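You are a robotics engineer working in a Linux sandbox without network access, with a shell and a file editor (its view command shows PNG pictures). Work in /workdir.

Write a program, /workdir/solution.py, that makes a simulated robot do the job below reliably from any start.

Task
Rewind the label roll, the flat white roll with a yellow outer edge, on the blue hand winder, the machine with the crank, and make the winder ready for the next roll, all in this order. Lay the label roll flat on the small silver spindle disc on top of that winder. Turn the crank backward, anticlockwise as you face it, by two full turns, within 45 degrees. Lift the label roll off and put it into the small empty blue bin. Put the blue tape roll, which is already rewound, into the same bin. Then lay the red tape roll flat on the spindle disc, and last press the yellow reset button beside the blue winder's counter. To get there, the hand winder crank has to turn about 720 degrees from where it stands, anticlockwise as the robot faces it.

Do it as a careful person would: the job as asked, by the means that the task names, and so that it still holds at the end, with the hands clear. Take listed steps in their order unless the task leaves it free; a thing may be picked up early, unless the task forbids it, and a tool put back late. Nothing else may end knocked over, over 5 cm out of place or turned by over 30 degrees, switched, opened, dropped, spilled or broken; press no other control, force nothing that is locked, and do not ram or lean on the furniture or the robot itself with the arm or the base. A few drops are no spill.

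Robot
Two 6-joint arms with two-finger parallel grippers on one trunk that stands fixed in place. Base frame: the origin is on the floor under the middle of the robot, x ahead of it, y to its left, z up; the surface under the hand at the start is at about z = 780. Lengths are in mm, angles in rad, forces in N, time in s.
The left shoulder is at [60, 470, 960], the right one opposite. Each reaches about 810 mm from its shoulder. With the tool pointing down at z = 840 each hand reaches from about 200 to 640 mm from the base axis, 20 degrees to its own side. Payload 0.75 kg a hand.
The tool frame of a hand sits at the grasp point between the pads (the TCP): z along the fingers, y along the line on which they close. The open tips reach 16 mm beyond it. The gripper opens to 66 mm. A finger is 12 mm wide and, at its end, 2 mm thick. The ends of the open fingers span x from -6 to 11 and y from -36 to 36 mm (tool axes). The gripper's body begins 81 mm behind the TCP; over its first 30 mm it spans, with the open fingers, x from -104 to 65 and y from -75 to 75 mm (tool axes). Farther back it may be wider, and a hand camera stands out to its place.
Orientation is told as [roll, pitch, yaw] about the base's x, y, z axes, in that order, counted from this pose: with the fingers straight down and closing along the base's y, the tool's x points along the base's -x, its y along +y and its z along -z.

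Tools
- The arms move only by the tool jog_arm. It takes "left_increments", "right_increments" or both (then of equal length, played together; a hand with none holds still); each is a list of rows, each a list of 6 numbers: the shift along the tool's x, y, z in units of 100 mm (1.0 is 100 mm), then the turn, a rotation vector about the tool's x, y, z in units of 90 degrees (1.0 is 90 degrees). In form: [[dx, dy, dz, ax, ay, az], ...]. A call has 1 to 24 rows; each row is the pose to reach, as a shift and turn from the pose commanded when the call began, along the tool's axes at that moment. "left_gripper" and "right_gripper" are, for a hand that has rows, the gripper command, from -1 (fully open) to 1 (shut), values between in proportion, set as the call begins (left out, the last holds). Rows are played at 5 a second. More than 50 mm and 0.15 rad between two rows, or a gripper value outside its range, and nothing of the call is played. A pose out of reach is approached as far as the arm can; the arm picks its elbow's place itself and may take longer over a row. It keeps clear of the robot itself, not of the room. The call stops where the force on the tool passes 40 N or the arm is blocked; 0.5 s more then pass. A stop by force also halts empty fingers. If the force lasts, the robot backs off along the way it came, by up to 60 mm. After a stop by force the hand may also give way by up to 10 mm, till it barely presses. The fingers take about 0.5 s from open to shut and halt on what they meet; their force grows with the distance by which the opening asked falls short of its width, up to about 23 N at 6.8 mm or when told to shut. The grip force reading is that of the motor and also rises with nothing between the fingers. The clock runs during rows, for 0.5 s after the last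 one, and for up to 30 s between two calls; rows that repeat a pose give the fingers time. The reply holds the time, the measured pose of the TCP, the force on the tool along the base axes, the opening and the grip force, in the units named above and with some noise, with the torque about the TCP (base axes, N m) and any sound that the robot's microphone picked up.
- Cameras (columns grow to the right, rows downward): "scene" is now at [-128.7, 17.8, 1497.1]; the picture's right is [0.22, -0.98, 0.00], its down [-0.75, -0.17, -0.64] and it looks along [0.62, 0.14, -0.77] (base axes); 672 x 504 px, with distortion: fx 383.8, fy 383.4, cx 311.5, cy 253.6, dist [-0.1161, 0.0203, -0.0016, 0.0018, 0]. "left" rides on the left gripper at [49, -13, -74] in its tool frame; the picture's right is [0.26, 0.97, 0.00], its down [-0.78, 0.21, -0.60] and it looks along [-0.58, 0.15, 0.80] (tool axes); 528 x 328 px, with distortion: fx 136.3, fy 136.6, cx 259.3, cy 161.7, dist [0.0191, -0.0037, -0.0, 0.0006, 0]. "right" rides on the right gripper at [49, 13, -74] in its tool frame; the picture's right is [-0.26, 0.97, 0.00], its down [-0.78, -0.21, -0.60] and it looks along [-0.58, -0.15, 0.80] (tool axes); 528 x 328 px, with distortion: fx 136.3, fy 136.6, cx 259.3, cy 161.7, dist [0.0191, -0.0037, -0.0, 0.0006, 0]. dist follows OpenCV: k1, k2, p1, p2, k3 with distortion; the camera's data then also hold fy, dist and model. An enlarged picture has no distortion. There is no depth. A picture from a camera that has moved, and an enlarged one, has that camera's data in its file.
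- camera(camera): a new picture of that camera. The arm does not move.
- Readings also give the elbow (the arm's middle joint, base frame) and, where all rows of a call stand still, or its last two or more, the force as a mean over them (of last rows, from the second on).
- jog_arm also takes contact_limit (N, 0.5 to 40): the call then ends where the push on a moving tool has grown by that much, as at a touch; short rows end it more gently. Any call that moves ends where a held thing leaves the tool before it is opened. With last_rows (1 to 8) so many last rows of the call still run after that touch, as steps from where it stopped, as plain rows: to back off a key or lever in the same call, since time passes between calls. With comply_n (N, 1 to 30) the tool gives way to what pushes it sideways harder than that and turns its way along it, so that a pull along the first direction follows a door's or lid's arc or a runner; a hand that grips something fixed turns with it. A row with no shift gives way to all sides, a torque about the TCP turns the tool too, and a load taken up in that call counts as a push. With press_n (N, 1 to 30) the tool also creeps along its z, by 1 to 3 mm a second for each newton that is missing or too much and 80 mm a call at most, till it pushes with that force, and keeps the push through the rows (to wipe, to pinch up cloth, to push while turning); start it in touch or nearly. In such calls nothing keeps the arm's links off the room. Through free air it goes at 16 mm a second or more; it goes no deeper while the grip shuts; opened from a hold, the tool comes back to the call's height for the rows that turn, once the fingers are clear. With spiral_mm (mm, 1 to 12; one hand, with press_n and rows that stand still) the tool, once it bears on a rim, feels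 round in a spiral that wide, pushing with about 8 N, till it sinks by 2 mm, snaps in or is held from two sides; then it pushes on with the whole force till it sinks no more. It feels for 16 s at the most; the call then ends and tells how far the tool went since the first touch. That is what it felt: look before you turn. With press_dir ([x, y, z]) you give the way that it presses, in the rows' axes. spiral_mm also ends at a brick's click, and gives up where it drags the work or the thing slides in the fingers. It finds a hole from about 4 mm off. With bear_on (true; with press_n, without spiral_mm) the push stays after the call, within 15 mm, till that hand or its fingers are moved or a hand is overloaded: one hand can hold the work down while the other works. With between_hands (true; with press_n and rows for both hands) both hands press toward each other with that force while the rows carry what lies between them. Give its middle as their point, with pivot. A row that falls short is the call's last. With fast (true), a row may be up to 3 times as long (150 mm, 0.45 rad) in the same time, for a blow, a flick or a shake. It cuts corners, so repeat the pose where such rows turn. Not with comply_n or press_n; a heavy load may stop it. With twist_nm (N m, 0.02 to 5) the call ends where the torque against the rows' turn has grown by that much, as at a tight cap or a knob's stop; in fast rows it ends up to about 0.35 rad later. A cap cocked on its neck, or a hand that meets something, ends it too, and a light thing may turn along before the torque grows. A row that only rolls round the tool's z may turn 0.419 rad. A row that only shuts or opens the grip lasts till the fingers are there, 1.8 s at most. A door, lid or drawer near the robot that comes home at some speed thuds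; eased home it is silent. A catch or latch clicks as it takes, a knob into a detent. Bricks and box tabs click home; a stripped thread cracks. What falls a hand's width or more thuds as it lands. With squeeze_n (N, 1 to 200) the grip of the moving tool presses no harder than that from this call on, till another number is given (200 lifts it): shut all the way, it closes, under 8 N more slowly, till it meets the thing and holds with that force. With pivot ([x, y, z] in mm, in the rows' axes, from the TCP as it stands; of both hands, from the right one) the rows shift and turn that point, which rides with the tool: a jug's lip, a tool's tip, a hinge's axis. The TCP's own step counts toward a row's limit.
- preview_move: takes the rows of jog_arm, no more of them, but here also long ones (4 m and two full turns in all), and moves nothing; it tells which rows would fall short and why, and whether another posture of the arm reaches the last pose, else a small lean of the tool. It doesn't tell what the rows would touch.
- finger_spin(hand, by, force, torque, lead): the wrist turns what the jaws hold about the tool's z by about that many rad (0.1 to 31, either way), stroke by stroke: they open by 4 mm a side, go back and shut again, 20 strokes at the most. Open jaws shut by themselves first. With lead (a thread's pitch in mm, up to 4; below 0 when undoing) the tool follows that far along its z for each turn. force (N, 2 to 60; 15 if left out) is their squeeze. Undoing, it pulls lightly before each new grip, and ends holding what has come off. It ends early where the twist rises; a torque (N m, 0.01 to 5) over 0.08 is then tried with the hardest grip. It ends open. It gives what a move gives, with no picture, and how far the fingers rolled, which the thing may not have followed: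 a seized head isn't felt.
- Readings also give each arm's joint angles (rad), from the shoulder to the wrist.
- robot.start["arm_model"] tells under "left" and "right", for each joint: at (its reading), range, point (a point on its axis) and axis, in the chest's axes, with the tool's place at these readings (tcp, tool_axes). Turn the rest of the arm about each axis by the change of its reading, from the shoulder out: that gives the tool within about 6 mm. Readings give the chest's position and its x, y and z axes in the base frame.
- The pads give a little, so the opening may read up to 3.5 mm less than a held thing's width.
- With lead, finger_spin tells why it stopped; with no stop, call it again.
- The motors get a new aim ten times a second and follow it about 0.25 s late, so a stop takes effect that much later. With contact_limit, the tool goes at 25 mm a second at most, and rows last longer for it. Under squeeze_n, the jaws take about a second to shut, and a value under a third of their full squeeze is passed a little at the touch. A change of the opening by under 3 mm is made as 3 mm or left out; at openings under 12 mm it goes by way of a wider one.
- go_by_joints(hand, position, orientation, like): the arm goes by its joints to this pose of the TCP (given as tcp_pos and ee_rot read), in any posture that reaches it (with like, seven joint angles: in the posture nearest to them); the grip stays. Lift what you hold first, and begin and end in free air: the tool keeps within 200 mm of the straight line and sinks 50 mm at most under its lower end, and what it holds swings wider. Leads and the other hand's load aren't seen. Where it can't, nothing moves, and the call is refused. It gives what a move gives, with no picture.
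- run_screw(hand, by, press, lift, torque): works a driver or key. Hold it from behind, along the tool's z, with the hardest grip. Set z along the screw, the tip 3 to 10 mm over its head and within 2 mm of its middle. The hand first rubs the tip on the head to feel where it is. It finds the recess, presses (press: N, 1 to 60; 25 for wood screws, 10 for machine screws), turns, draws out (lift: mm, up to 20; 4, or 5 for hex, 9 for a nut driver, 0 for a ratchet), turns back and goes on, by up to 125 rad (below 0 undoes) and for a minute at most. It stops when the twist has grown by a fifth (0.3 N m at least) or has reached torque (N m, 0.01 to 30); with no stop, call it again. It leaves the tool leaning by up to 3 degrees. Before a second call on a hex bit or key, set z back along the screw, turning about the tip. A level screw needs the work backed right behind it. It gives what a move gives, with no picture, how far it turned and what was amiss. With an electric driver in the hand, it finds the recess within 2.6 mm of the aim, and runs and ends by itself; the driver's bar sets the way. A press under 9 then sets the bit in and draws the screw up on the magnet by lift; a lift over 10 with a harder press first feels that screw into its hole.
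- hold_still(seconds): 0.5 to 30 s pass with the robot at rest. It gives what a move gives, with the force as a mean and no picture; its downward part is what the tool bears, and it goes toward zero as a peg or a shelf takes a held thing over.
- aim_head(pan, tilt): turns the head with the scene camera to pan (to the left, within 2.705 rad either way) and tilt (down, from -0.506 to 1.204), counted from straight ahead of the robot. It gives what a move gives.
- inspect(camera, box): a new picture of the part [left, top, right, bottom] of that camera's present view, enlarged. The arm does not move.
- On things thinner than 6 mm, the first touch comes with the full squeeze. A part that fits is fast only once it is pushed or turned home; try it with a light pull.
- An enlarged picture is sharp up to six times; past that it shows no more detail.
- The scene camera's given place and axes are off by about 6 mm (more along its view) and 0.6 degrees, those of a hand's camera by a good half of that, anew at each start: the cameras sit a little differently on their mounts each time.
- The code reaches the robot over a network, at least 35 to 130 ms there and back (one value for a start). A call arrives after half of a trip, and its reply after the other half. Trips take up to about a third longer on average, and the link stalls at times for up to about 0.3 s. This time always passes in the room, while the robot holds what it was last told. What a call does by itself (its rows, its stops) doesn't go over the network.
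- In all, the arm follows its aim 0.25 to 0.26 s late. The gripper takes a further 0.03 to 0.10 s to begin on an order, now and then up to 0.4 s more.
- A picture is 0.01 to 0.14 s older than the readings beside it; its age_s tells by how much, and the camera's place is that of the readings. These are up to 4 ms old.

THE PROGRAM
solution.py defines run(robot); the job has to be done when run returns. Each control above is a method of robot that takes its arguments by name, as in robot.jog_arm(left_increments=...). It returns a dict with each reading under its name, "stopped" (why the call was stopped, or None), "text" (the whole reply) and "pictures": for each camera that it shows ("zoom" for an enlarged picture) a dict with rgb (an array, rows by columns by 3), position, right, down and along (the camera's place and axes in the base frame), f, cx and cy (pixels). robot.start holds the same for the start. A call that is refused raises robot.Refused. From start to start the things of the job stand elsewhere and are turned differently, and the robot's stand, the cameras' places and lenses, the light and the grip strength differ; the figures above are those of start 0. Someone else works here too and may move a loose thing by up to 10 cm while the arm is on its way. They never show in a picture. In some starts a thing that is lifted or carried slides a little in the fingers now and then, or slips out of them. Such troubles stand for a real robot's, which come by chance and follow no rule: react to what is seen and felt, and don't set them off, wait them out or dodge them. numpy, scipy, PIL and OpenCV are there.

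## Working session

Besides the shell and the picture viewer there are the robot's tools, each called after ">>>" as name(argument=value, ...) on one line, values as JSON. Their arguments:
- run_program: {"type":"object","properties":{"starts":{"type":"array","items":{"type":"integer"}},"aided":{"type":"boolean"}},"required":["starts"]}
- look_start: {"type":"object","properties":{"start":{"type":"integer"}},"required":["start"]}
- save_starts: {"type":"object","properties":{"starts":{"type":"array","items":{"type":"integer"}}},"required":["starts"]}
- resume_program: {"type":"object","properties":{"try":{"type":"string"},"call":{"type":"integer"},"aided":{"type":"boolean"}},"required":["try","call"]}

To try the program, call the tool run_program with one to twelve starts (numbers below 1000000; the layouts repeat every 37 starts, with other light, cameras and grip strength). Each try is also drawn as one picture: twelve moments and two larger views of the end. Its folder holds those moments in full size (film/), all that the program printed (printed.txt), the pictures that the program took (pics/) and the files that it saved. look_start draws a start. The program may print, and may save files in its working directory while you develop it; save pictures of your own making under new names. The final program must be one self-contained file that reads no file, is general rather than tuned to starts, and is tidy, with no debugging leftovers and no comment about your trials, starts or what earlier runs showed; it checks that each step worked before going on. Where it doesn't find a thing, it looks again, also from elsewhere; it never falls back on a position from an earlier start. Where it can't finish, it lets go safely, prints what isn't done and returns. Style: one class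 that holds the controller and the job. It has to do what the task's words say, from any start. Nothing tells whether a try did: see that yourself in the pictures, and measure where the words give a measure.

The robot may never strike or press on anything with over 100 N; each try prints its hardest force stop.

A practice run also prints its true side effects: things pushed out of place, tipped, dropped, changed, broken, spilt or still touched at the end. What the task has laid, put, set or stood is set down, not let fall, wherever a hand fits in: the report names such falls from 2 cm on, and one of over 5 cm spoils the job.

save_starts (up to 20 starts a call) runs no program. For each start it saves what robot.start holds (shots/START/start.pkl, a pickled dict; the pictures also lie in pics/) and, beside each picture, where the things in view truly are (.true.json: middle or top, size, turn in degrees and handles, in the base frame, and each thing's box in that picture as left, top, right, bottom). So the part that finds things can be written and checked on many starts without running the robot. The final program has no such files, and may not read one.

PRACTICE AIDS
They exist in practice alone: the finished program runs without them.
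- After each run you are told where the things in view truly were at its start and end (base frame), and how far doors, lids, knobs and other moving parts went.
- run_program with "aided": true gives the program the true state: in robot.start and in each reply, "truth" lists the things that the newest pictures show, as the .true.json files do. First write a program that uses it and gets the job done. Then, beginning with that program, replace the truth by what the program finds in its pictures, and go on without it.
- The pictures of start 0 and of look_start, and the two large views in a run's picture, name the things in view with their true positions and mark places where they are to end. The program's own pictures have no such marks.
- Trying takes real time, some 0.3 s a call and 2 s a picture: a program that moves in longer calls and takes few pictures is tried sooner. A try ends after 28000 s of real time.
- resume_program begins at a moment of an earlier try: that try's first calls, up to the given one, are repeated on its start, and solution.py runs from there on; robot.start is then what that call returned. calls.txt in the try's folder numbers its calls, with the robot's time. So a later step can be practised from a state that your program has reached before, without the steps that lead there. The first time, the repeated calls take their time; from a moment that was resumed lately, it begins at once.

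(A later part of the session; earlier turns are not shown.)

```bash
cd /workdir && sed -n 850,1230p job.py
```

```text
        self.white = np.median(self.sample(close["rgb"], pixels[None])[0], 0) + 10
        return self.level_scene_camera(close["frame"], pose)

    def level_scene_camera(self, frame, seen):
        """Corrects the scene camera so that the winder stands upright on the table; gives its pose."""
        R = align(seen.R[:, 2], Z)
        error = Pose(frame.p - R @ frame.p, R)
        error = raised(error, TABLE - to_base(error, seen.p)[2])
        self.mount["scene"] = compose(self.mount["scene"], compose(inverse(frame), compose(error, frame)))
        self.face(self.pan)
        return compose(error, seen)

    def find_bin(self, shot):
        places = to_base(self.winder, grid(*(np.arange(a, b, 10) for a, b in BENCH), [0]))
        blue = cv2.GaussianBlur(shot["colours"][BLUE], (0, 0), shot["f"] / 25)
        blue = self.sample(blue, self.project(shot, places + 35 * Z)[None])[0]
        model = bin_model()
        guesses = self.sweep(shot, Model(model.edges[model.edges[:, 2] > 38], model.probes),
                             places[np.argsort(-blue)[:500]], np.arange(0, 360, 8) * DEG, 3)
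        doubt = np.array([7, 7, 0, 0, 0, 4 * DEG])
        fits = [self.locate(shot, self.build_bin, guess, doubt) for guess in guesses]
        first = max(fits, key=lambda fit: fit[1].prod())[0]
        fits += [self.locate(shot, self.build_bin, compose(first, Pose(x * X, about(Z, np.pi))), doubt)
                 for x in (-30, 0, 30)]
        pose, score = max(fits, key=lambda fit: fit[1] @ [1, 0.3])
        return pose if score[0] > 0.35 and score[1] > 0.4 else None

    def in_bin(self, p):
        x, y, z = np.moveaxis(to_local(self.bin, p), -1, 0)
        return (-96 < x) & (x < 90) & (np.abs(y) < 62) & (z < BIN_HEIGHT)

    def resting_places(self, roll):
        """Where the middle of a roll may be when it lies flat: bench, bin, winder and disc."""
        bench = to_base(self.winder, grid(*(np.arange(a, b, 6) for a, b in BENCH), [0]))
        bench = bench[clearance(bench + 10 * Z, [box(self.winder, *HOUSING)]) > 30]
        bench[self.in_bin(bench), 2] += BIN_FLOOR
        top = grid(*(np.arange(a, b, 5) for a, b in HOUSING[:2]), [HOUSING[2][1] + 1])
        top[np.linalg.norm((top - DISC)[:, :2], axis=1) < DISC_RADIUS + roll.radius, 2] = DISC[2]
        places = np.vstack([bench, to_base(self.winder, top)]) + Z * roll.height / 2
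        taken = [roll_solid(ROLLS[name], pose)._replace(bore=0.0) for name, pose in self.rolls.items()]
        return places[clearance(places, taken + [box(self.winder, *b) for b in KEEP_OUT]) > 10]

    def find_roll(self, shot, name, places, doubt, guesses=(), count=4):
        """The best pose of a roll near one of these places or guesses, and how well it fits."""
        build = self.roll_builder(name)
        middle = Pose(places.mean(0), np.eye(3))
        model, solids = build(middle, shot["frame"].p)
        model = Model(*(rows[~self.hidden(shot, rows[:, :3], solids)] for rows in model))
        model = placed(model, inverse(middle))
        guesses = [*guesses, *self.sweep(shot, model, places, count=count)]
        fits = [self.locate(shot, build, guess, doubt, self.screens()) for guess in guesses]
        fits.sort(key=lambda fit: -fit[1].prod())
        pose, score = fits[0]
        if score[0] < 0.7:
            starts = [raised(fit[0], 3) for fit in (fits[0], fits[0], fits[1])]
            for _ in range(2):
                leant = max((self.locate(shot, build, start, LEANING, self.screens()) for start in starts),
                            key=lambda fit: fit[1].prod())
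                starts = [leant[0]] * 2
                if leant[1].prod() > score.prod() + 0.1 and leant[1][0] > 0.5:
                    pose, score = leant
        return pose, score[0] * (score[1] > 0.3)

    def screens(self):
        """What a roll can be hidden behind."""
        return self.winder_solids(self.winder) + bin_solids(self.bin)

    def hidden_share(self, name, pose):
        """How much of a roll at this pose the scene camera cannot see."""
        rim = to_base(pose, circle(np.zeros(3), ROLLS[name].radius, 24)[:, :3])
        return self.hidden(self.overview, rim, self.screens()).mean()

    def find_litter(self, shot):
        """Small loose things on the bench, seen by their thin dark lines."""
        xs, ys = np.arange(BENCH[0][0] - 10, -10, 2.0), np.arange(*BENCH[1], 2.0)
        places = to_base(self.winder, grid(xs, ys, [4]))
        tone = shot["tone"][..., 1:].mean(2)
        lines = cv2.morphologyEx(tone, cv2.MORPH_BLACKHAT, np.ones((7, 7), np.uint8))
        lines = self.sample(lines, self.project(shot, places).reshape(len(xs), len(ys), 2))
        for straight in ((1, 60), (60, 1)):  # the bench's edge and seam
            wide = cv2.dilate(lines, np.ones((3, 3), np.uint8))
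            lines = lines * (cv2.morphologyEx(wide, cv2.MORPH_OPEN, np.ones(straight, np.uint8)) < 0.025)
        marked = np.flatnonzero(lines > 0.035)
        solids = [s._replace(half=s.half + 8, bore=None) for s in self.solids()]
        marked = marked[~self.hidden(shot, places[marked], solids)]
        image = np.zeros(lines.shape, np.uint8)
        image.flat[marked] = 1
        image = cv2.dilate(image, np.ones((5, 5), np.uint8))
        _, _, stats, middles = cv2.connectedComponentsWithStats(image)
        middles = middles[(stats[:, 2:4].min(1) > 12) & (stats[:, 2:4].max(1) < 45)]
        feet = to_base(self.winder, np.c_[xs[0] + 2 * middles[:, 1], ys[0] + 2 * middles[:, 0],
                                          np.zeros(len(middles))])
        return [tube(foot, foot + 9 * Z, 26) for foot in feet]

    def face(self, pan):
        self.reply = self.robot.aim_head(pan=pan, tilt=0.8)
        self.overview = self.picture("scene")

    def first_found(self, find):
        """Looks from one place after another till find(picture) gives something."""
        for pan in (self.pan - 0.5, self.pan + 0.5):
            self.face(pan)
            found = find(self.overview)
            self.face(self.pan)
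            if found:
                return found
        for hand, x, y in LOOKOUTS:
            if not self.holds(hand):
                self.set_gap(hand, FULL_GAP)
                self.travel(hand, compose(self.winder, Pose(np.array([x, y, 190.0]), FINGERS_DOWN)))
                found = find(self.picture(hand))
                self.park(hand)
                if found:
                    return found
        return None

    def survey(self):
        """Parks the hands and finds the bin, the rolls and the litter anew."""
        for hand in HANDS:
            self.park(hand)
            # A thing that was moved may have misled the hand.
            self.shift[hand] = self.usual_shift + capped(self.shift[hand] - self.usual_shift, 18)
            self.twist[hand] = turn(capped(turn_of(self.twist[hand]), 7 * DEG))
        if self.surveyed is self.reply:
            return
        shot = self.zoom(to_base(self.winder, grid((BENCH[0][0], 230), (-640, 130), (0, 60))))
        found = self.find_bin(shot) or self.first_found(self.find_bin)
        if found is None:
            raise Retry("the bin is not in sight")
        known = {name: compose(compose(found, inverse(self.bin)), pose) if self.in_bin(pose.p) else pose
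                 for name, pose in self.rolls.items()}
        self.bin, self.rolls = found, {}
        for name, roll in ROLLS.items():
            if self.load and self.load.name == name:
                continue
            last = [known[name]] if name in known else []
            pose, merit = self.find_roll(shot, name, self.resting_places(roll), LYING, last)
            screened = last and (self.in_bin(last[0].p) or self.hidden_share(name, last[0]) > 0.3)
            if merit > (0.6 if screened else 0.5):
                self.rolls[name] = pose
            elif screened:
                self.rolls[name] = last[0]
        self.litter = []
        self.litter = self.find_litter(shot)
        self.surveyed = self.reply

    def seek(self, name):
        """Looks from other places for a roll that the survey has missed."""
        def find(shot):
            pose, merit = self.find_roll(shot, name, self.resting_places(ROLLS[name]), 2 * LYING)
            return pose if merit > 0.5 else None

        pose = self.first_found(find)
        if pose is None:
            raise Retry(f"the {name} is not in sight")
        self.rolls[name] = pose
        self.litter = [s for s in self.litter if np.linalg.norm(s.p - pose.p) > ROLLS[name].radius + 15]

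    def lies(self, name, goal):
        """Whether a roll is known to lie in the bin, or flat on the disc."""
        pose = self.rolls.get(name)
        if pose is None or goal == "bin":
            return pose is not None and self.in_bin(pose.p)
        offset = to_local(self.winder, pose.p) - DISC - Z * ROLLS[name].height / 2
        return np.linalg.norm(offset[:2]) < 15 and abs(offset[2]) < 8 and lean_of(pose) < 10 * DEG

    # ------------------------------------------------------------------- the hands' own sight

    def calibrate_camera(self, hand):
        """Learns from the open fingers in its picture how a hand's camera is mounted."""
        self.set_gap(hand, FULL_GAP)
        shot, tool = self.picture(hand), self.pose(hand)
        shot["mask"][:] = 1
        model = finger_model(self.gap(hand))
        seen, score = self.locate(shot, lambda pose, eye: (placed(model, pose), []), tool,
                                  np.array([4, 4, 4] + [0.4 * DEG] * 3))
        if score[0] > 0.6:
            self.mount[hand] = compose(compose(inverse(seen), tool), self.mount[hand])

    def correct(self, hand, seen, known):
        """A thing at known showed at seen: the hand is out by as much."""
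        true, read = compose(compose(known, inverse(seen)), self.pose(hand)), self.reading(hand)
        self.shift[hand], self.twist[hand] = true.p - read.p, read.R.T @ true.R

    def load_solids(self, hand):
        if not self.holds(hand):
            return []
        solid = roll_solid(ROLLS[self.load.name], compose(self.pose(hand), inverse(self.load.grip)))
        return [solid._replace(half=solid.half + 3, bore=0.0)]

    def look(self, hand):
        """A picture from a hand's camera; it also measures how a held roll hangs in the fingers."""
        shot, tool = self.picture(hand), self.pose(hand)
        if self.holds(hand):
            seen, score = self.locate(shot, self.roll_builder(self.load.name),
                                      compose(tool, inverse(self.load.grip)),
                                      np.array([4, 4, 4, 7 * DEG, 7 * DEG, 0]))
            if score[0] > 0.35:
                self.load = self.load._replace(grip=compose(inverse(seen), tool))
        return shot

    def sight(self, shot, hand, build, pose, doubt, wide=True):
        """Where a large thing shows in a hand's picture, and how well it fits there."""
        others = self.load_solids(hand) + [roll_solid(ROLLS[n], p) for n, p in self.rolls.items()]
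        pivot = Pose(self.pose(hand).p, np.eye(3))  # the hand's errors turn about the hand
        offset = compose(inverse(pivot), pose)
        seen, score = self.locate(shot, lambda at, eye: build(compose(at, offset), eye), pivot,
                                  doubt, others, wide)
        return compose(seen, offset), score[0]

    def surprise(self, hand, seen, known, doubt):
        """The hand's error that would explain a sighting, in parts of the doubt."""
        error, p = compose(known, inverse(seen)), self.pose(hand).p
        return np.r_[to_base(error, p) - p, turn_of(error.R)] / doubt

    def sight_well(self, hand, shot, build, known, doubt, rivals=()):
        """Corrects a hand by a large thing at a known place, unless that has been moved."""
        def merit(fit):
            squares = self.surprise(hand, fit[0], known, doubt) ** 2
            return fit[1] - PRIOR * (min(squares[:2].sum(), 16) + squares[2:].sum())

        fits = [self.sight(shot, hand, build, rival, doubt) for rival in rivals]
        for scales in ((0.7, 1, 1, 1.6), (1, 1, 1.3, 1.3, 1.6, 1.6, 2, 2)):
            fits += [self.sight(shot, hand, build, known, scale * doubt) for scale in scales]
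            seen, score = max(fits, key=merit)
            if score > 0.55:
                break
        if score < 0.4 or np.abs(self.surprise(hand, seen, known, doubt)).max() > 4.5:
            raise Retry(f"the {hand} camera does not show what it should")
        self.correct(hand, seen, known)

    def still_there(self, hand, build, pose):
        """Whether a large thing shows where it just has; if so it trims the hand's place."""
        seen, score = self.sight(self.look(hand), hand, build, pose, NEAR / 2, wide=False)
        if score > 0.35:
            self.correct(hand, seen, pose)
        return score > 0.35

    def vantage(self, hand, shot, hover, build, pose):
        """The tool's pose near hover from which its camera best tells where it is by a large thing."""
        steps = np.arange(-90, 91, 30)
        offsets = grid(steps, steps, (0, 40))
        views = Pose(hover.p + offsets, np.tile(hover.R, (len(offsets), 1, 1)))
        cost = 0.1 * self.costs(hand, views, self.outline(hand), self.solids(), 0 * Z)
        cost += 0.012 * np.linalg.norm(offsets, axis=1) + 0.4 * self.setbacks * self.random.random(len(cost))
        weight = np.diag((1.5 * FAR) ** -2.0)
        for i, p in enumerate(views.p):
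            into_shot = compose(self.pose(hand), inverse(Pose(p, hover.R)))
            model, solids = build(compose(into_shot, pose), shot["frame"].p)
            edges = self.visible(shot, model, solids + self.load_solids(hand)).edges
            J = self.slopes(shot, edges, to_base(into_shot, hover.p))[2] / (2 * EDGE_DOUBT)
            cost[i] += np.sqrt(np.trace(np.linalg.inv(J.T @ J + weight)[:3, :3]))
        return Pose(views.p[cost.argmin()], hover.R)

    def expect_winder(self):
        """At the winder the left hand will be out by about as much as it was there before."""
        self.shift["left"], self.twist["left"] = self.error_at_winder

    def sight_winder(self, hand, doubt):
        build = partial(self.build_winder, crank=self.crank)
        self.sight_well(hand, self.look(hand), build, self.winder, doubt)

    def sight_bin(self, hand, doubt):
        """The bin may have been moved, so rival places for it are tried too."""
        shot, steps = self.look(hand), np.arange(-110, 111, 7)
        model = bin_model()
        rim = placed(Model(model.edges[model.edges[:, 2] > 38], model.probes[:0]), self.bin._replace(p=0))
        rivals = self.sweep(shot, rim, self.bin.p + grid(steps, steps, [0]), np.arange(-24, 25, 6) * DEG, 3, 25)
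        self.sight_well(hand, shot, self.build_bin, self.bin, doubt, [Pose(p, R @ self.bin.R) for p, R in rivals])

    def sight_crank(self, hand):
        """Finds the hand's place and the crank's angle together."""
        shot = self.look(hand)
        for doubt in (NEAR, FAR):
            fits, angle = {}, self.crank
            for offsets in ((0, -10, 10), (-5, 5), (-2.5, 2.5)):
                for crank in angle + np.array(offsets) * DEG:
                    build = partial(self.build_winder, crank=crank)
                    fits[crank] = self.sight(shot, hand, build, self.winder, doubt)
                angle = max(fits, key=lambda crank: fits[crank][1])
            seen, score = fits[angle]
            if score > 0.45:
                self.crank = angle
                self.correct(hand, seen, self.winder)
                return
        raise Retry("the crank is not where it should be")

    def see_roll(self, hand, name, span):
        """Where a roll shows in a hand's camera, up to about span from its known place."""
        known, steps = self.rolls[name], np.arange(-span, span + 1, 5)
        places = known.p + grid(steps, steps, (-12, 0, 12))
        doubt = np.array([5, 5, 5, 3 * DEG, 3 * DEG, 0])
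        seen, merit = self.find_roll(self.picture(hand), name, places, doubt, [known], 2)
        if merit < 0.4:
            del self.rolls[name]
            raise Retry(f"the {name} is not where it was")
        return Pose(seen.p, align(known.R[:, 2], seen.R[:, 2]) @ known.R)

    def sight_roll(self, hand, name, span):
        """Small differences are the hand's own errors; beyond them the roll has moved or leans."""
        known, seen = self.rolls[name], self.see_roll(hand, name, span)
        offset = (seen.p - known.p) * [1, 1, 0]
        moved = offset - capped(offset, 18)
        leans = lean_of(known) > 6 * DEG or lean_of(seen) > 11 * DEG
        self.rolls[name] = Pose(known.p + moved, seen.R if leans else known.R)
        self.correct(hand, seen, self.rolls[name])
        if np.linalg.norm(moved) > 20:
            raise Retry(f"the {name} has been moved")

    # ------------------------------------------------------------------------------ planning

    def costs(self, hand, poses, points, solids, way_in):
        """What speaks against each of many tool poses: reach, wrist and nearness to things."""
        cost = np.zeros(len(poses.p))
        for p in (poses.p, poses.p + way_in):
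            q, reach = self.joints(hand, self.as_read(hand, Pose(p, poses.R)))
            cost += (excess(reach, LONG_REACH - 15, 18) + excess(reach, 575, 7) + excess(reach, REACH - 5, 2)
                     + excess(-reach, -260, 20)
                     + excess(-q[:, 4], -0.55, 0.25) + excess(-q[:, 4], -0.28, 0.02)
                     + excess(q[:, 4], 1.9, 0.05) + excess(np.abs(q[:, 3]), 0.5, 0.8)
                     + excess(np.abs(q[:, 3]), 1.4, 0.05) + excess(np.abs(q[:, 5]), 0.6, 1.2)
                     + excess(np.abs(q[:, 5]), 2.3, 0.05))
        fair = np.flatnonzero(cost < TOO_COSTLY)
        if len(fair):
            cloud = spread(Pose(poses.p[fair], poses.R[fair]), points)
            wanted = 6 + np.clip(-points[:, 2] / 6, 0, 14)  # more room away from the fingertips
            room = np.minimum(clearance(cloud, solids, 20), cloud[..., 2] - TABLE + 2)
            lack = ((wanted - room) / wanted).max(1)
            cost[fair] += excess(lack, 0, 0.4) + excess(lack, 0.85, 0.04)
        return cost

    def best_yaw(self, hand, grip, place, gap, solids):
        """The least cost of a grip on a roll at this place, and the roll's frame for it."""
        frames = Pose(place.p, place.R @ about(Z, YAWS))
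        height = DESCENTS["bin" if self.in_bin(place.p) else "bench"][0]
        cost = self.costs(hand, compose(frames, grip), hand_points(gap), solids, height * Z)
        return cost.min(), Pose(place.p, frames.R[cost.argmin()])

    def tilt_cost(self, place, tilt):
        """A hand that is tilted far sees little of the bin under it."""
        return (tilt / 0.8) ** 2 + excess(tilt, 25 * DEG, 8 * DEG) * self.in_bin(place.p)

    def grip_costs(self, name, place):
        roll, solids = ROLLS[name], self.solids(name, place)
        return np.array([self.best_yaw(hand, wall_grip(roll, tilt, side), place, open_gap(roll), solids)[0]
                         + self.tilt_cost(place, tilt) for hand, tilt, side in GRIPS])

    def goal_places(self, name, goal):
        """Where a roll may be laid. In the bin the first goes to the back, the second beside it."""
        roll = ROLLS[name]
        if goal == "disc":
            return [Pose(to_base(self.winder, DISC + Z * roll.height / 2), np.eye(3))]
        inside = [(to_local(self.bin, pose.p), ROLLS[n].radius) for n, pose in self.rolls.items()
                  if n != name and self.in_bin(pose.p)]
        back, side = roll.radius - 94, 60 - roll.radius
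        spots = grid(np.arange(back, 83 - roll.radius, 2), (-side, side), [BIN_FLOOR + roll.height / 2])
        room = np.full(len(spots), 4.0)
        for p, radius in inside:
            room = np.minimum(room, np.linalg.norm((spots - p)[:, :2], axis=1) - radius - roll.radius)
        good = spots[room > room.max() - 1.5]
        return [Pose(to_base(self.bin, good[good[:, 1] == y][0]), np.eye(3)) for y in np.unique(good[:, 1])]

    def relay_places(self, name):
        """Free places on the bench, where one hand can leave a roll for another grip."""
        roll = ROLLS[name]
        spots = to_base(self.winder, grid(np.arange(BENCH[0][0] + 85, 200, 10), np.arange(-500, 60, 10), [0]))
        room = clearance(spots[:, None] + np.outer([5, 35, 66], Z), self.solids(but=name), 130).min(1)
        far = np.max([np.linalg.norm(spots - self.shoulder[hand], axis=1) for hand in HANDS], 0)
        score = np.minimum(room - roll.radius, 50) - 0.25 * far
        score[room < roll.radius + 12] = -np.inf
        places = []
        while len(places) < 10 and np.isfinite(score.max()):
            best = score.argmax()
            place = Pose(spots[best] + Z * roll.height / 2, np.eye(3))
            places.append((place, excess(roll.radius + 35 - room[best], 0, 8)
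                           + 20 * self.hidden_share(name, place)))
            score[np.linalg.norm(spots - spots[best], axis=1) < 45] = -np.inf
        return places

    def destinations(self, name, goal):
        """Each place to take a roll to: its kind, pose, the cost after it and its grips' costs."""
```

```bash
cd /workdir && sed -n 1230,1590p job.py
```

```text
        """Each place to take a roll to: its kind, pose, the cost after it and its grips' costs."""
        options = [(goal, place, 0.0, self.grip_costs(name, place)) for place in self.goal_places(name, goal)]
        direct = np.min([option[3] for option in options], 0)
        if not self.load and (direct + self.grip_costs(name, self.rolls[name])).min() < RELAY_COST:
            return options
        for place, cramped in self.relay_places(name):
            costs = self.grip_costs(name, place)
            options.append(("bench", place, RELAY_COST + cramped + (costs + direct).min(), costs))
        return options

    # -------------------------------------------------------------------------- moving a roll

    def pick(self, name, options):
        roll = ROLLS[name]
        onward = np.min([after + costs for _, _, after, costs in options], 0)
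        total = self.grip_costs(name, self.rolls[name]) + onward
        if total.min() > 2 * TOO_COSTLY:
            raise Retry(f"there is no way to take the {name}")
        hand, tilt, side = GRIPS[total.argmin()]
        grip = wall_grip(roll, tilt, side)
        solids = self.solids(name, self.rolls[name])
        self.rolls[name] = self.best_yaw(hand, grip, self.rolls[name], open_gap(roll), solids)[1]
        self.set_gap(hand, open_gap(roll))

        def above(height):
            return compose(self.rolls[name], raised(grip, height))

        self.travel(hand, above(HOVER + 10))
        for span, height in ((110, roll.depth + 14), (30, 0)):
            self.sight_roll(hand, name, span)
            self.move(hand, above(roll.depth + 14), within=2.5)
            self.move(hand, above(height), step=6, within=2.5)
        self.set_gap(hand, 0)
        lifted = self.within_reach(hand, raised(above(0), HOVER))
        del self.rolls[name]
        if not 6 < self.gap(hand) < roll.radius - roll.hole + 7:
            self.set_gap(hand, open_gap(roll))
            raise Retry(f"the grip missed the {name}")
        self.load = Load(hand, name, grip)
        self.move(hand, lifted, step=10)

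    def plan_put(self, options):
        """The best of these places for the held roll: its kind, its middle and the roll's frame."""
        hand, name, grip = self.load
        roll, plans = ROLLS[name], []
        for kind, place, after, _ in options:
            solids = self.solids(work=place)
            for lean in np.array([0, -5, 5, -10, 10]) * DEG:
                leant = compose(Pose(Z * roll.radius * abs(lean), about(Y, lean)), grip)
                cost, frame = self.best_yaw(hand, leant, place, open_gap(roll) - 6, solids)
                cost += self.tilt_cost(place, lean_of(leant)) + (lean / 0.1) ** 2
                plans.append((cost + after, kind, frame, lean))
        cost, kind, frame, lean = min(plans, key=lambda plan: plan[0])
        if cost > 4 * TOO_COSTLY:
            raise Retry(f"there is no way to lay the {name} down")
        aside = 3.0 * np.sign(grip.p[1]) * (kind == "disc")  # keeps the inner finger off the pin
        return kind, frame.p, compose(frame, Pose(np.array([0, aside, roll.radius * abs(lean)]), about(Y, lean)))

    def way_into_bin(self, hand, tool):
        """The level offset from a pose in the bin at which hand and load best pass the rim."""
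        steps = np.arange(-24, 25, 4)
        offsets = grid(steps, steps, [0]) @ self.bin.R.T
        points = np.vstack([to_base(raised(tool, height), self.outline(hand)) for height in (62, 38)])
        room = clearance(points + offsets[:, None], bin_solids(self.bin, THICK_WALL), 16).min(1)
        reach = self.reach_for(hand, Pose(tool.p + offsets + 74 * Z, tool.R))
        return offsets[np.argmin(excess(reach, REACH - 8, 3) + 0.1 * np.linalg.norm(offsets, axis=1) - room)]

    def put(self, options):
        """Takes the held roll to the best of these places and sets it down there."""
        hand, name, _ = self.load
        if options[0][0] == "disc" and hand == "left":
            self.expect_winder()
        shot = self.look(hand)
        kind, place, frame = self.plan_put(options)
        high, middle, low = DESCENTS[kind]
        entry = self.way_into_bin(hand, compose(frame, self.load.grip)) if kind == "bin" else 0

        def above(height, aside=entry):
            return compose(Pose(frame.p + aside + height * Z, frame.R), self.load.grip)

        if kind == "bench":
            self.travel(hand, self.within_reach(hand, above(high)))
            self.look(hand)
        else:
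            build, pose, sight = {"disc": (self.build_winder, self.winder, self.sight_winder),
                                  "bin": (self.build_bin, self.bin, self.sight_bin)}[kind]
            self.travel(hand, self.vantage(hand, shot, self.within_reach(hand, above(high)), build, pose))
            sight(hand, FAR)
            self.move(hand, self.within_reach(hand, above(high)))
            self.move(hand, above(middle), step=8, within=2.5)
            if not self.still_there(hand, build, pose):
                sight(hand, FAR)
        self.move(hand, above(middle), step=8, within=2.5)
        if kind == "bin":
            if self.push(hand, above(middle), -Z, middle - low, 6.0, 12.0) < middle - low - 12:
                raise Retry(f"the {name} catches on the bin's rim")
            self.move(hand, above(low, aside=0), step=5, free=False)
        else:
            self.move(hand, above(low), step=8, within=2.5)
        left_over = low - self.push(hand, above(low, aside=0), -Z, low + 32, 4.0, 7.0, low - 6, 14.0)
        if not -22 < left_over < (35 if kind == "bin" else 14):
            raise Retry(f"the {name} does not come to rest where it should")
        self.release(place)

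    def push(self, hand, start, direction, length, stride, lag, least=-np.inf, early_lag=np.inf):
        """Feels along a line till the tool trails by lag, and relaxes; gives how far it got.

        Short of the least distance, where no touch is due yet, the tool has to trail by early_lag.
        """
        got = 0.0
        for distance in np.arange(stride, length + 0.1, stride):
            try:
                self.move(hand, Pose(start.p + distance * direction, start.R), step=60, free=False)
            except Retry:
                if self.load and self.gap(hand) < 4:
                    raise
                return max(got, (self.pose(hand).p - start.p) @ direction)
            got = (self.pose(hand).p - start.p) @ direction
            if distance - got > (lag if got >= least else early_lag):
                break
        self.relax(hand)
        return got

    def relax(self, hand):
        """Takes the load off the arm without moving it."""
        self.follow(hand, self.joints_now(hand), 60, free=False)

    def release(self, place):
        hand, name, grip = self.load
        x, y, _ = compose(self.pose(hand), inverse(grip)).p
        self.set_gap(hand, self.gap(hand) + 14)
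        self.load = None
        self.rolls[name] = Pose(np.array([x, y, place[2]]), np.eye(3))
        self.move_by(hand, 20 * Z, step=6)
        self.move(hand, self.within_reach(hand, raised(self.pose(hand), HOVER - 15)))

    def withdraw(self):
        """Takes both hands back from where a step went wrong."""
        self.surveyed = None
        if self.load and self.gap(self.load.hand) < 4:
            self.load = None
        for hand in HANDS:
            pose = self.pose(hand)
            if clearance(to_base(pose, hand_points(0)), self.solids()).min() < 25 or pose.p[2] < TABLE + 50:
                if not self.holds(hand):
                    self.set_gap(hand, max(self.gap(hand), 36))
                way = Z if self.holds(hand) else unit(Z * 0.5 - pose.R[:, 2])
                self.move(hand, self.within_reach(hand, Pose(pose.p + 40 * way, pose.R)), step=8)

    def bring(self, name, goal):
        """One leg of a roll's way to the disc or the bin; true if it is there already."""
        self.survey()
        if self.load and self.load.name != name:
            self.set_aside()
            return False
        if not self.load and name not in self.rolls:
            self.seek(name)
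        if self.lies(name, goal):
            return True
        options = self.destinations(name, goal)
        if not self.load:
            self.pick(name, options)
        self.put(options)
        return False

    def set_aside(self):
        """Lays the held roll on a free part of the bench."""
        self.put([("bench", place, cost, None) for place, cost in self.relay_places(self.load.name)])

    # ---------------------------------------------------------------------- crank and button

    def crank_pose(self, angle, lean, back=0.0):
        """The tool on the crank's handle, leaning sideways about it, or drawn back from it."""
        R = self.winder.R @ about(X, lean) @ tool_axes(0.0, CRANK_TILT)
        p = to_base(self.winder, handle_place(angle) + CRANK_GRIP * X)
        return Pose(p - (3 + back) * R[..., 2], R)

    def look_at_crank(self):
        """Reads the crank's angle in the scene camera, within half a turn of what it was."""
        self.park("left")
        shot = self.zoom(to_base(self.winder, grid((-100, 0), (-80, 80), (10, 160))))
        eye, angles = to_local(self.winder, shot["frame"].p), self.crank + np.arange(-180, 180) * DEG
        scores = [self.match(shot, placed(crank_model(angle, eye), self.winder), self.winder.p,
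                             np.zeros((1, 6)))[0] @ [1, 0.3] for angle in angles]
        if max(scores) < 0.45:
            raise Retry("the crank is not in sight")
        self.crank = angles[np.argmax(scores)]

    def plan_stroke(self, hand):
        """The angle to turn the crank to with the next grip, and the hand's lean at its start."""
        to_go = self.crank_goal - self.crank
        lengths = np.sign(to_go) * np.minimum(np.arange(30, 76, 15) * DEG, abs(to_go))
        lengths, leans = grid(lengths, np.arange(-20, 61, 5) * DEG).T
        solids, outline, costs = self.solids(but="crank"), hand_points(CRANK_GAP), []
        for turned in np.outer(np.linspace(0, 1, 7), lengths):
            poses = self.crank_pose(self.crank + turned, leans - turned)
            costs.append(self.costs(hand, poses, outline, solids, -CRANK_BACK * poses.R[..., 2]))
        best = np.argmin(np.max(costs, 0) + np.mean(costs, 0) - np.abs(lengths) / (12 * DEG))
        return self.crank + lengths[best], leans[best]

    def sweep_handle(self, hand, angles, leans, back, **options):
        poses = self.crank_pose(np.linspace(*angles, 13), np.linspace(*leans, 13), back)
        self.follow(hand, self.joints_for(hand, poses)[1:], **options)

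    def stroke(self, hand, end, lean):
        """Turns the held crank, giving way to where its circle is felt to run."""
        angles, shift = np.linspace(self.crank, end, 4), self.shift[hand]
        leans = lean + self.crank - angles
        for i in range(3):
            self.crank = angles[i + 1]
            self.sweep_handle(hand, angles[i:i + 2], leans[i:i + 2], 0, step=13, free=False)
            error = self.pose(hand).p - self.crank_pose(self.crank, leans[i + 1]).p
            along = self.winder.R @ [0, np.cos(self.crank), -np.sin(self.crank)]
            self.shift[hand] = self.shift[hand] - error + along * (error @ along)
        self.shift[hand] = shift
        self.relax(hand)

    def wind(self):
        """Turns the crank toward its goal; true if it is there already.

        The handle is fixed to its crank, so the hand turns with it and grips anew for each stroke.
        """
        hand, goal, lean = "left", self.crank_goal, None
        if not self.bring("label roll", "disc"):
            return False
        self.look_at_crank()
        if abs(goal - self.crank) < 12 * DEG:
            return True
        self.set_gap(hand, CRANK_GAP)
        self.expect_winder()
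        for _ in range(24):
            if abs(goal - self.crank) < 8 * DEG:
                break
            last_lean, (end, lean) = lean, self.plan_stroke(hand)
            if last_lean is None:
                self.travel(hand, self.crank_pose(self.crank, lean, 60))
                self.sight_winder(hand, FAR)
                self.move(hand, self.crank_pose(self.crank, lean, CRANK_BACK))
            else:
                self.sweep_handle(hand, (self.crank, self.crank), (last_lean, lean), CRANK_BACK, step=20)
            self.sight_crank(hand)
            self.move(hand, self.crank_pose(self.crank, lean), step=8, within=3)
            self.set_gap(hand, 0)
            if not 10 < self.gap(hand) < 26:
                raise Retry("the grip missed the crank's handle")
            start = self.crank
            self.stroke(hand, end, lean)
            lean -= end - start
            self.set_gap(hand, CRANK_GAP)
            self.move_by(hand, -CRANK_BACK * self.pose(hand).R[:, 2], step=10)
        self.move_by(hand, -20 * self.pose(hand).R[:, 2])
        return False

    def press_reset(self):
        """Presses the button with the shut fingertips; true if it was felt to go home."""
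        hand, inward = "left", self.winder.R[:, 0]
        self.expect_winder()
        stances = grid(np.arange(-40, 21, 10), (55, 62, 69, 76)) * DEG
        R = np.array([self.winder.R @ tool_axes(yaw, tilt) for yaw, tilt in stances])
        p = to_base(self.winder, BUTTON + Z) - R @ NOSE
        cost = sum(self.costs(hand, Pose(p - back * inward, R), hand_points(gap), self.solids(), -30 * inward)
                   for back, gap in ((10, 0), (35, FULL_GAP)))
        best = np.argmin(cost + 8 * (1 - R[:, :, 2] @ inward))

        def before_button(distance, height=0.0):
            return Pose(p[best] - distance * inward + height * Z, R[best])

        self.set_gap(hand, FULL_GAP)
        self.travel(hand, before_button(60, 30))
        self.sight_winder(hand, FAR)
        self.move(hand, before_button(25), step=10, within=3)
        self.sight_winder(hand, NEAR)
        self.set_gap(hand, 0)
        self.move(hand, before_button(8), step=8, within=2)
        travel = self.push(hand, before_button(8), inward, 8 + BUTTON_TRAVEL + 9, 2.5, 4.0, 11.0) - 8
        self.move(hand, before_button(50), step=10)
        return 2 < travel < BUTTON_TRAVEL + 4.5

    # ------------------------------------------------------------------------------- the job

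    def get_ready(self):
        """Clears the view, finds the winder and learns the errors of the hands."""
        for hand in HANDS:
            self.restate_aim(hand, self.reading(hand))
            self.park(hand)
            self.calibrate_camera(hand)
        for self.pan in (0.12, 0.5, -0.3):
            self.face(self.pan)
            self.winder = self.find_winder()
            if self.winder:
                break
        else:
            raise Retry("the winder is not in sight")
        self.look_at_crank()
        self.crank_goal = self.crank + 4 * np.pi
        self.survey()
        self.travel("left", compose(self.winder, Pose(np.array([-150.0, -40, 190]), tool_axes(-0.15, 30 * DEG))))
        self.sight_winder("left", 1.7 * FAR)
        self.error_at_winder = self.shift["left"], self.twist["left"]
        self.shift["right"] = self.usual_shift = 0.6 * self.shift["left"]  # the scene camera's share
        return True

    def all_in_place(self):
        """True if all rolls are where they are to end; else one of them is moved on."""
        return all(self.bring(name, goal) for name, goal in END_PLACES.items())

    def finish(self):
        return self.all_in_place() and self.press_reset() and self.all_in_place()

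    def persist(self, step, tries=20):
        """Repeats a step, with a new look each time, till it reports that it is done."""
        troubled, self.setbacks = False, 0
        for _ in range(tries):
            try:
                if troubled:
                    troubled = False
                    self.withdraw()
                if step():
                    return True
            except (Retry, self.robot.Refused) as why:
                troubled, self.setbacks = True, self.setbacks + 1
                print(f"A step went wrong: {why}")
        return False

    def let_go(self):
        """Lays down what is held and takes the hands clear."""
        self.withdraw()
        if self.load:
            self.set_aside()
        for hand in HANDS:
            self.set_gap(hand, FULL_GAP)
            self.park(hand)
        return True

    def run(self):
        steps = [("find the winder and the bin", self.get_ready),
                 ("lay the label roll on the disc", partial(self.bring, "label roll", "disc")),
                 ("turn the crank back by two turns", self.wind),
                 ("put the label roll into the bin", partial(self.bring, "label roll", "bin")),
                 ("put the blue tape roll into the bin", partial(self.bring, "blue tape roll", "bin")),
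                 ("lay the red tape roll on the disc", partial(self.bring, "red tape roll", "disc")),
                 ("press the reset button", self.finish)]
        while steps and self.persist(steps[0][1]):
            steps.pop(0)
        if steps:
            self.persist(self.let_go, tries=4)
            print("Not done: " + "; ".join(title for title, _ in steps) + ".")
        else:
            print("The job is done.")


def run(robot):
    WinderJob(robot).run()
```

```bash
cd /workdir && cat lg.py | head -30; cat dbg.py; python3 lg.py 017 53 0 75 | cut -c1-220
```

```text
import sys,re,glob
# lg.py run start from to [pattern-to-drop]
L=open(glob.glob(f'/workdir/runs/{sys.argv[1]}_start{sys.argv[2]}/log.txt')[0]).read().split('\n')
a,b=int(sys.argv[3]),int(sys.argv[4]); drop=sys.argv[5] if len(sys.argv)>5 else 'NOTHING'
for l in L:
    m=re.match(r'c(\d+) ',l)
    if m and a<=int(m[1])<=b and not re.search(drop,l):
        l=re.sub(r" \['\[.*","",l); l=re.sub(r' t\d+ +',' ',l); l=re.sub(r' truth \{.*','',l); print(l[:150])
"""dev wrapper: logs to log.txt, overlays to ov/, raw shots to shots.pkl"""
import os,sys,time,pickle,traceback,json
import numpy as np,cv2
import job
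from job import *
np.set_printoptions(precision=1,suppress=True,linewidth=220)
def f(a,n=1): return '['+' '.join(f'{v:.{n}f}' for v in np.ravel(a))+']'
class Spy:
    def __init__(s,r,o): s._r=r; s._o=o; s.start=r.start; s.Refused=r.Refused; s.n=0; s.truth={}
    def __getattr__(s,k):
        fn=getattr(s._r,k)
        def g(**kw):
            s.n+=1; r=fn(**kw)
            for t in r.get('truth') or []:
                if t['name'].startswith('hand winder') and 'now' in t: s.truth[t['name']]=t['now']
            snd=[l for l in r.get('text','').split('\n') if any(w in l for w in('sound','heard','click','thud'))]
            if snd or r.get('stopped'): s._o.log('REPLY',k,str(snd)[:150],(r.get('stopped') or '')[:80])
            s.last=r; return r
        return g
class Dbg(WinderJob):
    def __init__(s,robot):
        s.out=open('log.txt','w'); s.k=0; os.makedirs('ov',exist_ok=True); os.makedirs('raw',exist_ok=True); s.t0=time.process_time(); s.ov=None; s.depth=0
        super().__init__(Spy(robot,s))
    def log(s,*a): print(f"c{s.robot.n} t{s.reply.get('t',0):.0f}",' '*s.depth,*a,file=s.out,flush=True)
    def flush(s):
        if s.ov is not None: cv2.imwrite(f'ov/{s.k:03d}.jpg',s.ov)
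    def picture(s,camera,region=None):
        s.flush(); sh=super().picture(camera,region); s.k+=1; sh['k']=s.k; sh['cam']=camera
        s.ov=cv2.resize(sh['rgb'][...,::-1],None,fx=2,fy=2,interpolation=cv2.INTER_CUBIC)
        if camera in HANDS:
            cs,_=cv2.findContours((sh['mask']<.5).astype(np.uint8),cv2.RETR_LIST,cv2.CHAIN_APPROX_SIMPLE); cv2.drawContours(s.ov,[c*2 for c in cs],-1,(0,128,255),1)
        cv2.putText(s.ov,str(s.k),(5,30),0,1,(0,255,255),2)
        st={k:getattr(s,k) for k in('reply','aim','shift','twist','mount','load','winder','bin','crank','rolls','litter','shoulder','white','trim','pan','crank_goal','usual_shift','error_at_winder','setbacks')}
        st['reply']={k:v for k,v in st['reply'].items() if k not in('pictures','text')}
        raw={k:v for k,v in sh.items() if k not in('rgb','tone','edges','colours','mask')}
        raw['png']=cv2.imencode('.png',sh['rgb'])[1]; raw['mask']=cv2.imencode('.png',sh['mask'].astype(np.uint8))[1]
        pickle.dump((raw,st,s.robot.last.get('truth')),open(f'raw/{s.k:03d}.pkl','wb'))
        return sh
    def locate(s,shot,build,pose,doubt,others=(),wide=True):
        p,sc=super().locate(shot,build,pose,doubt,others,wide)
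        s.fits=getattr(s,'fits',[])+[(p,sc,shot,build,others)]
        return p,sc
    def correct(s,h,seen,known):
        a=s.pose(h); super().correct(h,seen,known); b=s.pose(h)
        s.log('corr',h[0],f(b.p-a.p),f(turn_of(b.R@a.R.T)/DEG),'shift',f(s.shift[h]),'tw',f(turn_of(s.twist[h])/DEG))
    def move(s,h,goal,step=15.,within=None,free=True):
        n=s.robot.n; super().move(h,goal,step,within,free); p=s.pose(h)
        s.log('move',h[0],f(goal.p,0),'err',f(p.p-goal.p),f'{np.linalg.norm(turn_of(p.R@goal.R.T))/DEG:.1f}d','n',s.robot.n-n,'F',f(s.reply[h+'_ft_force'],0))
    def sweep_handle(s,h,angles,leans,back,**k):
        super().sweep_handle(h,angles,leans,back,**k)
        if not back: s.log('sweep',f(np.array(angles)/DEG,0),'lean',f(np.array(leans)/DEG,0),'err',f(s.pose(h).p-s.crank_pose(angles[1],leans[1]).p),'F',f(s.reply[h+'_ft_force'],0),'q',f(s.reply[h+'_joint angles'][4:],2))
    def travel(s,h,goal):
        super().travel(h,goal); p=s.pose(h); q,r=s.joints(h,s.reading(h))
        s.log('travel',h[0],f(goal.p,0),'err',f(p.p-goal.p),f'tilt {np.arccos(-goal.R[2,2])/DEG:.0f} q',f(q,2),f'r{r:.0f} trim',f(s.trim[h]*1000,0))
    def set_gap(s,h,g):
        super().set_gap(h,g); s.log('gap',h[0],f'{g:.0f} ->',s.gap(h))
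    def look(s,h):
        if not s.holds(h): return super().look(h)
        a=s.load.grip; s.fits=[]; r=super().look(h); b=s.load.grip
        s.drawbest(); s.fits=[x for x in s.fits]; d=compose(a,inverse(b)); s.log('load #%d'%s.k,f(s.fits[-1][1],2),'d',f(d.p),f(turn_of(d.R)/DEG),'grip',f(b.p),'gap',s.gap(s.load.hand)); s.fits=[]; return r
    def draw(s,shot,build,p,others=(),col=(0,255,0)):
        m,so=build(p,shot['frame'].p); m=s.visible(shot,m,[*so,*others])
        for q in s.project(shot,m.edges[:,:3]): cv2.circle(s.ov,tuple(((q+.5)*2).astype(int)),1,col,-1)
    def drawbest(s):
        if s.fits:
            p,sc,shot,build,others=max(s.fits,key=lambda x:x[1][0] if x[2]['cam']!='scene' and len(s.fits)!=3 else x[1].prod())
            if shot['k']==s.k: s.draw(shot,build,p,others,(0,255,0) if sc[0]>.45 else (255,0,255))
    def find_litter(s,shot):
        L=super().find_litter(shot)
        for t in L:
            for q in s.project(shot,circle(t.p,26,16)[:,:3]): cv2.circle(s.ov,tuple(((q+.5)*2).astype(int)),2,(0,0,255),-1)
        return L
def wrap(name,post=None,pre=None):
    def g(s,*a,**k):
        if pre: s.log(name,pre(s,*a))
        s.fits=[]; s.depth+=bool(pre)
        try: r=getattr(super(Dbg,s),name)(*a,**k)
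        except Exception as e:
            s.drawbest(); s.log(name,'#%d'%s.k,'EXC',repr(e)[:160],[f(x[1],2) for x in s.fits[-6:]]); raise
        finally: s.depth-=bool(pre)
        if post: s.drawbest(); s.log(name,'#%d'%s.k,post(s,r,*a))
        return r
    setattr(Dbg,name,g)
P=lambda p:'None' if p is None else f(p.p,0)+f(turn_of(p.R)/DEG,0)
best=lambda s:[f(x[1],2) for x in sorted(s.fits,key=lambda x:-x[1].prod())[:3]]
wrap('find_roll',lambda s,r,sh,n,*a:f'{n} {P(r[0])} {r[1]:.2f} {best(s)}')
wrap('find_bin',lambda s,r,*a:f'{P(r)} {best(s)}')
wrap('find_winder',lambda s,r,*a:f'{P(r)} {f(s.fits[-1][1],2)}')
cr=lambda s,r,*a:f'{s.crank/DEG:.0f} truth {s.robot.truth.get("hand winder crank")} {f([x[1][0] for x in s.fits],2)}'
wrap('look_at_crank',cr); wrap('sight_crank',cr)
wrap('sight_well',lambda s,r,*a:f([x[1][0] for x in s.fits],2))
wrap('still_there',lambda s,r,*a:f([x[1][0] for x in s.fits],2))
wrap('vantage',lambda s,r,h,sh,hov,*a:f(r.p-hov.p,0))
wrap('stroke',lambda s,r,h,*a:f'shift {f(s.shift[h])} F {f(s.reply[h+"_ft_force"],0)}')
wrap('calibrate_camera',lambda s,r,h:f'{f(s.mount[h].p)} {f(s.fits[-1][1],2)}')
wrap('push',lambda s,r,*a:f'got {r:.1f} of {a[3]:.0f} truth {s.robot.truth}')
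wrap('destinations',lambda s,r,*a:' '.join(f'{k}{f(p.p[:2],0)}{af:.0f}+{c[:len(c)//2].min():.0f}/{c[len(c)//2:].min():.0f}' for k,p,af,c in r))
for n in('bring','pick','put','wind','press_reset','withdraw','seek','let_go'): wrap(n,pre=lambda s,*a:' '.join(x for x in a if isinstance(x,str)))
def run(robot,fn=None):
    j=Dbg(robot)
    try: (fn or Dbg.run)(j)
    except Exception:
        j.log(traceback.format_exc()); print(traceback.format_exc()[-500:])
    j.flush(); j.log('end cpu',time.process_time()-j.t0)
c2 travel l [320 500 1000] err [-1.3 -0.5 4.4] tilt 15 q [0.12 -0.49 2.25 -0.01 1.11 0.03] r314 trim [-1 9 0 3 -2 -4]
c4 gap l 66 -> 66.0
c5 calibrate_camera #1 [1.7 0.7 -4.3] [0.91 1.00]
c7 travel r [320 -500 1000] err [1.0 2.0 2.9] tilt 15 q [-0.11 -0.48 2.25 0.00 1.10 -0.01] r315 trim [-5 3 2 1 -0 -5]
c9 gap r 66 -> 66.0
c10 calibrate_camera #2 [6.9 -0.8 -1.1] [0.88 1.00]
c15 find_winder #5 [627 394 780][0 -0 -1] [0.70 0.97]
c16 look_at_crank #6 -1 truth -0.0 []
c17 find_bin #7 [392 -78 780][-0 0 176]
c17 find_roll #7 label roll [373 131 793][0 -0 -0] 0.83
c17 find_roll #7 blue tape roll [502 63 789][0 0 -0] 0.75
c17 find_roll #7 red tape roll [617 -61 790][0 1 -0] 0.83
c18 travel l [477 356 970] err [-1.2 -0.3 2.2] tilt 30 q [-0.30 -0.02 1.99 0.12 0.65 -0.22] r379 trim [2 4 -2 -6 -0 9]
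c19 corr l [-2.9 7.8 -2.4] [2.6 -0.0 -4.2] shift [-2.9 7.8 -2.4] tw [-0.1 0.4 4.9]
c19 sight_well #8 [0.73 0.75 0.75 0.76]
c19 bring label roll disc
c20 travel l [320 500 1000] err [-0.5 -1.2 5.4] tilt 15 q [0.08 -0.49 2.24 -0.00 1.11 -0.09] r317 trim [2 12 0 -2 -2 3]
c22 find_bin #9 [391 -78 780][-0 0 176]
c22 find_roll #9 label roll [373 131 793][0 -0 -0] 0.83
c22 find_roll #9 blue tape roll [502 63 789][0 1 0] 0.76
c22 find_roll #9 red tape roll [617 -61 790][0 1 -0] 0.83
c22 destinations #9 disc[738 393]0+2/67857 bench[408 97]22+0/1 bench[717 33]914+906/2803 bench[618 55]16+4/69 bench[668 54]32+24/1164 bench[521 276]14
c22 pick label roll
c23 gap l 39 -> 39.0
c24 travel l [407 119 865] err [-1.2 0.3 1.0] tilt 54 q [-0.48 0.60 1.64 -1.10 1.11 2.01] r455 trim [1 2 -0 -5 -1 3]
c25 find_roll #10 label roll [378 126 793][-1 -1 -0] 0.82
c25 corr l [-2.9 3.1 -1.0] [1.7 0.9 0.0] shift [-5.8 10.8 -3.4] tw [0.7 1.7 3.8]
c26 move l [407 119 836] err [1.7 0.2 1.0] 0.5d n 1 F [-11 6 5]
c27 move l [407 119 836] err [0.7 0.9 -0.6] 0.3d n 1 F [1 -2 5]
c28 find_roll #11 label roll [373 131 793][0 -0 -110] 0.84
c28 corr l [0.3 -0.3 0.4] [0.3 -0.2 0.0] shift [-5.5 10.6 -3.1] tw [0.7 2.1 3.8]
c29 move l [407 119 836] err [0.1 -0.2 -0.2] 0.1d n 1 F [-11 5 5]
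c33 move l [407 119 805] err [-0.7 0.3 -1.8] 0.3d n 4 F [11 -6 -10]
c34 gap l 0 -> 23.1
c35 move l [407 119 855] err [-1.3 1.4 -1.9] 0.3d n 1 F [2 -2 -10]
c35 put 
c36 load #12 [0.83 0.79] d [0.4 0.2 -1.0] [0.3 3.3 -0.1] grip [-1.2 36.1 13.1] gap 23.1
c36 vantage #12 [0 -60 0]
c38 travel l [730 371 1020] err [-1.8 0.1 -1.7] tilt 57 q [-0.26 0.63 1.06 0.67 0.60 -0.92] r550 trim [0 -5 2 -1 2 -1]
c39 load #13 [0.15 0.67] d [-0.0 -0.0 0.0] [0.0 0.0 0.0] grip [-1.2 36.1 13.1] gap 14.1
c39 corr l [3.4 -5.9 1.2] [-0.1 -0.3 -0.9] shift [0.5 1.8 -1.2] tw [0.7 0.2 5.3]
c39 sight_well #13 [0.77 0.77 0.77 0.76]
c40 move l [730 431 1020] err [-0.7 1.2 -8.8] 1.1d n 1 F [23 -5 -1]
c41 move l [730 431 1008] err [-0.4 -0.5 -0.9] 0.3d n 1 F [21 -3 -0]
c42 load #14 [0.00 0.74] d [-0.0 -0.0 0.0] [0.0 0.0 0.0] grip [-1.2 36.1 13.1] gap 13.8
c42 corr l [-0.2 -0.4 0.1] [-0.1 -0.1 0.1] shift [0.3 1.4 -1.2] tw [0.7 0.1 5.1]
c42 still_there #14 [0.65]
c43 move l [730 431 1008] err [-0.2 -0.5 0.3] 0.3d n 1 F [-14 2 -4]
c46 put #14 EXC Retry('the left hand does not get where it should')
c46 bring #14 EXC Retry('the left hand does not get where it should')
c46 withdraw 
c46 bring label roll disc
c48 travel l [441 461 883] err [1.4 2.9 3.6] tilt 57 q [0.40 0.47 1.84 -0.90 1.42 2.30] r412 trim [-2 -3 -0 0 4 -4]
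c49 find_bin #15 [392 -78 780][-0 0 176]
c49 find_roll #15 blue tape roll [502 63 789][0 1 0] 0.75
c49 find_roll #15 red tape roll [617 -61 790][0 1 -0] 0.83
c49 destinations #15 disc[738 393]0+2/67857 bench[408 97]22+0/1 bench[717 33]680+673/2803 bench[618 55]14+3/69 bench[668 54]25+17/1164 bench[521 276]1
c49 put 
c50 load #16 [0.28 0.17] d [-0.0 -0.0 0.0] [0.0 0.0 0.0] grip [-1.2 36.1 13.1] gap 13.8
c50 vantage #16 [0 -30 0]
c52 travel l [730 401 1020] err [-0.9 0.0 -1.4] tilt 57 q [-0.21 0.61 1.11 0.64 0.55 -0.87] r544 trim [-2 -2 -2 0 3 -1]
c53 load #17 [0.02 0.43] d [-0.0 -0.0 0.0] [0.0 0.0 0.0] grip [-1.2 36.1 13.1] gap 13.8
c53 corr l [4.4 -7.9 1.8] [0.2 0.6 0.7] shift [1.5 -0.1 -0.6] tw [-0.9 0.9 4.8]
c53 sight_well #17 [0.85 0.86 0.85 0.85]
c54 move l [730 431 1020] err [0.3 -0.7 -8.1] 0.8d n 1 F [24 -5 -2]
c55 move l [730 431 1008] err [-0.2 -0.4 -0.3] 0.5d n 1 F [22 -3 -1]
c56 load #18 [0.15 0.68] d [-0.0 -0.0 0.0] [0.0 0.0 0.0] grip [-1.2 36.1 13.1] gap 13.8
c56 corr l [-0.5 -0.5 0.3] [-0.1 0.0 -0.1] shift [1.0 -0.7 -0.3] tw [-0.8 0.9 4.8]
c56 still_there #18 [0.76]
c57 move l [730 431 1008] err [-0.6 0.1 -1.8] 0.1d n 1 F [19 -4 0]
c60 put #18 EXC Retry('the left hand does not get where it should')
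c60 bring #18 EXC Retry('the left hand does not get where it should')
c60 withdraw 
c60 bring label roll disc
c62 travel l [441 461 883] err [0.5 3.0 5.2] tilt 57 q [0.40 0.49 1.82 -0.89 1.46 2.30] r418 trim [-3 -0 -1 -1 -1 -1]
c63 find_bin #19 [392 -78 780][-0 0 176]
c63 find_roll #19 blue tape roll [502 63 789][0 1 -0] 0.75
c63 find_roll #19 red tape roll [617 -61 790][0 1 -0] 0.83
c63 destinations #19 disc[738 393]0+2/67857 bench[408 97]22+0/1 bench[717 33]546+538/2803 bench[618 55]14+3/69 bench[668 54]23+15/1164 bench[521 276]1
c63 put 
c64 load #20 [0.29 0.17] d [-0.0 -0.0 0.0] [0.0 0.0 0.0] grip [-1.2 36.1 13.1] gap 13.5
c64 vantage #20 [0 -30 0]
c66 travel l [730 401 1020] err [-1.1 -2.5 -3.0] tilt 57 q [-0.21 0.61 1.11 0.65 0.55 -0.87] r544 trim [-0 -1 -4 -3 -1 2]
c67 load #21 [-0.01 0.65] d [-0.0 -0.0 0.0] [0.0 0.0 0.0] grip [-1.2 36.1 13.1] gap 13.5
c67 corr l [4.1 -7.6 1.7] [0.2 0.3 0.5] shift [1.2 0.1 -0.7] tw [-0.7 0.6 4.9]
c67 sight_well #21 [0.80 0.80 0.81 0.80]
c68 move l [730 431 1020] err [0.7 -2.4 -6.7] 1.0d n 1 F [25 -5 -1]
c69 move l [730 431 1008] err [-0.2 -1.0 2.0] 0.4d n 1 F [20 -4 0]
c70 load #22 [0.13 0.63] d [-0.0 -0.0 0.0] [0.0 0.0 0.0] grip [-1.2 36.1 13.1] gap 13.5
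c70 corr l [-0.2 -0.9 0.6] [-0.0 0.0 -0.1] shift [1.0 -0.8 -0.1] tw [-0.6 0.7 4.9]
c70 still_there #22 [0.82]
c74 move l [730 431 1008] err [0.1 -0.4 0.8] 0.4d n 4 F [-23 3 -0]
```

```bash
cd /workdir && d=runs/017_start53 && ls $d $d/film | head -40 && python3 - <<'E'
import cv2,numpy as np
d='/workdir/runs/017_start53/ov/'
ims=[cv2.imread(d+f'{k:03d}.jpg') for k in (12,13,14,16)]
ims=[cv2.resize(i,(880,547)) for i in ims]
cv2.imwrite('/workdir/v/m.png',np.vstack([np.hstack(ims[:2]),np.hstack(ims[2:])]))
E
```

```text
runs/017_start53:
calls.txt
film
film.png
log.txt
ov
pics
printed.txt
raw
solution.py

runs/017_start53/film:
00_0s.png
01_16s.png
02_45s.png
03_86s.png
04_108s.png
05_146s.png
06_191s.png
07_246s.png
08_309s.png
09_432s.png
10_535s.png
11_665s.png
```

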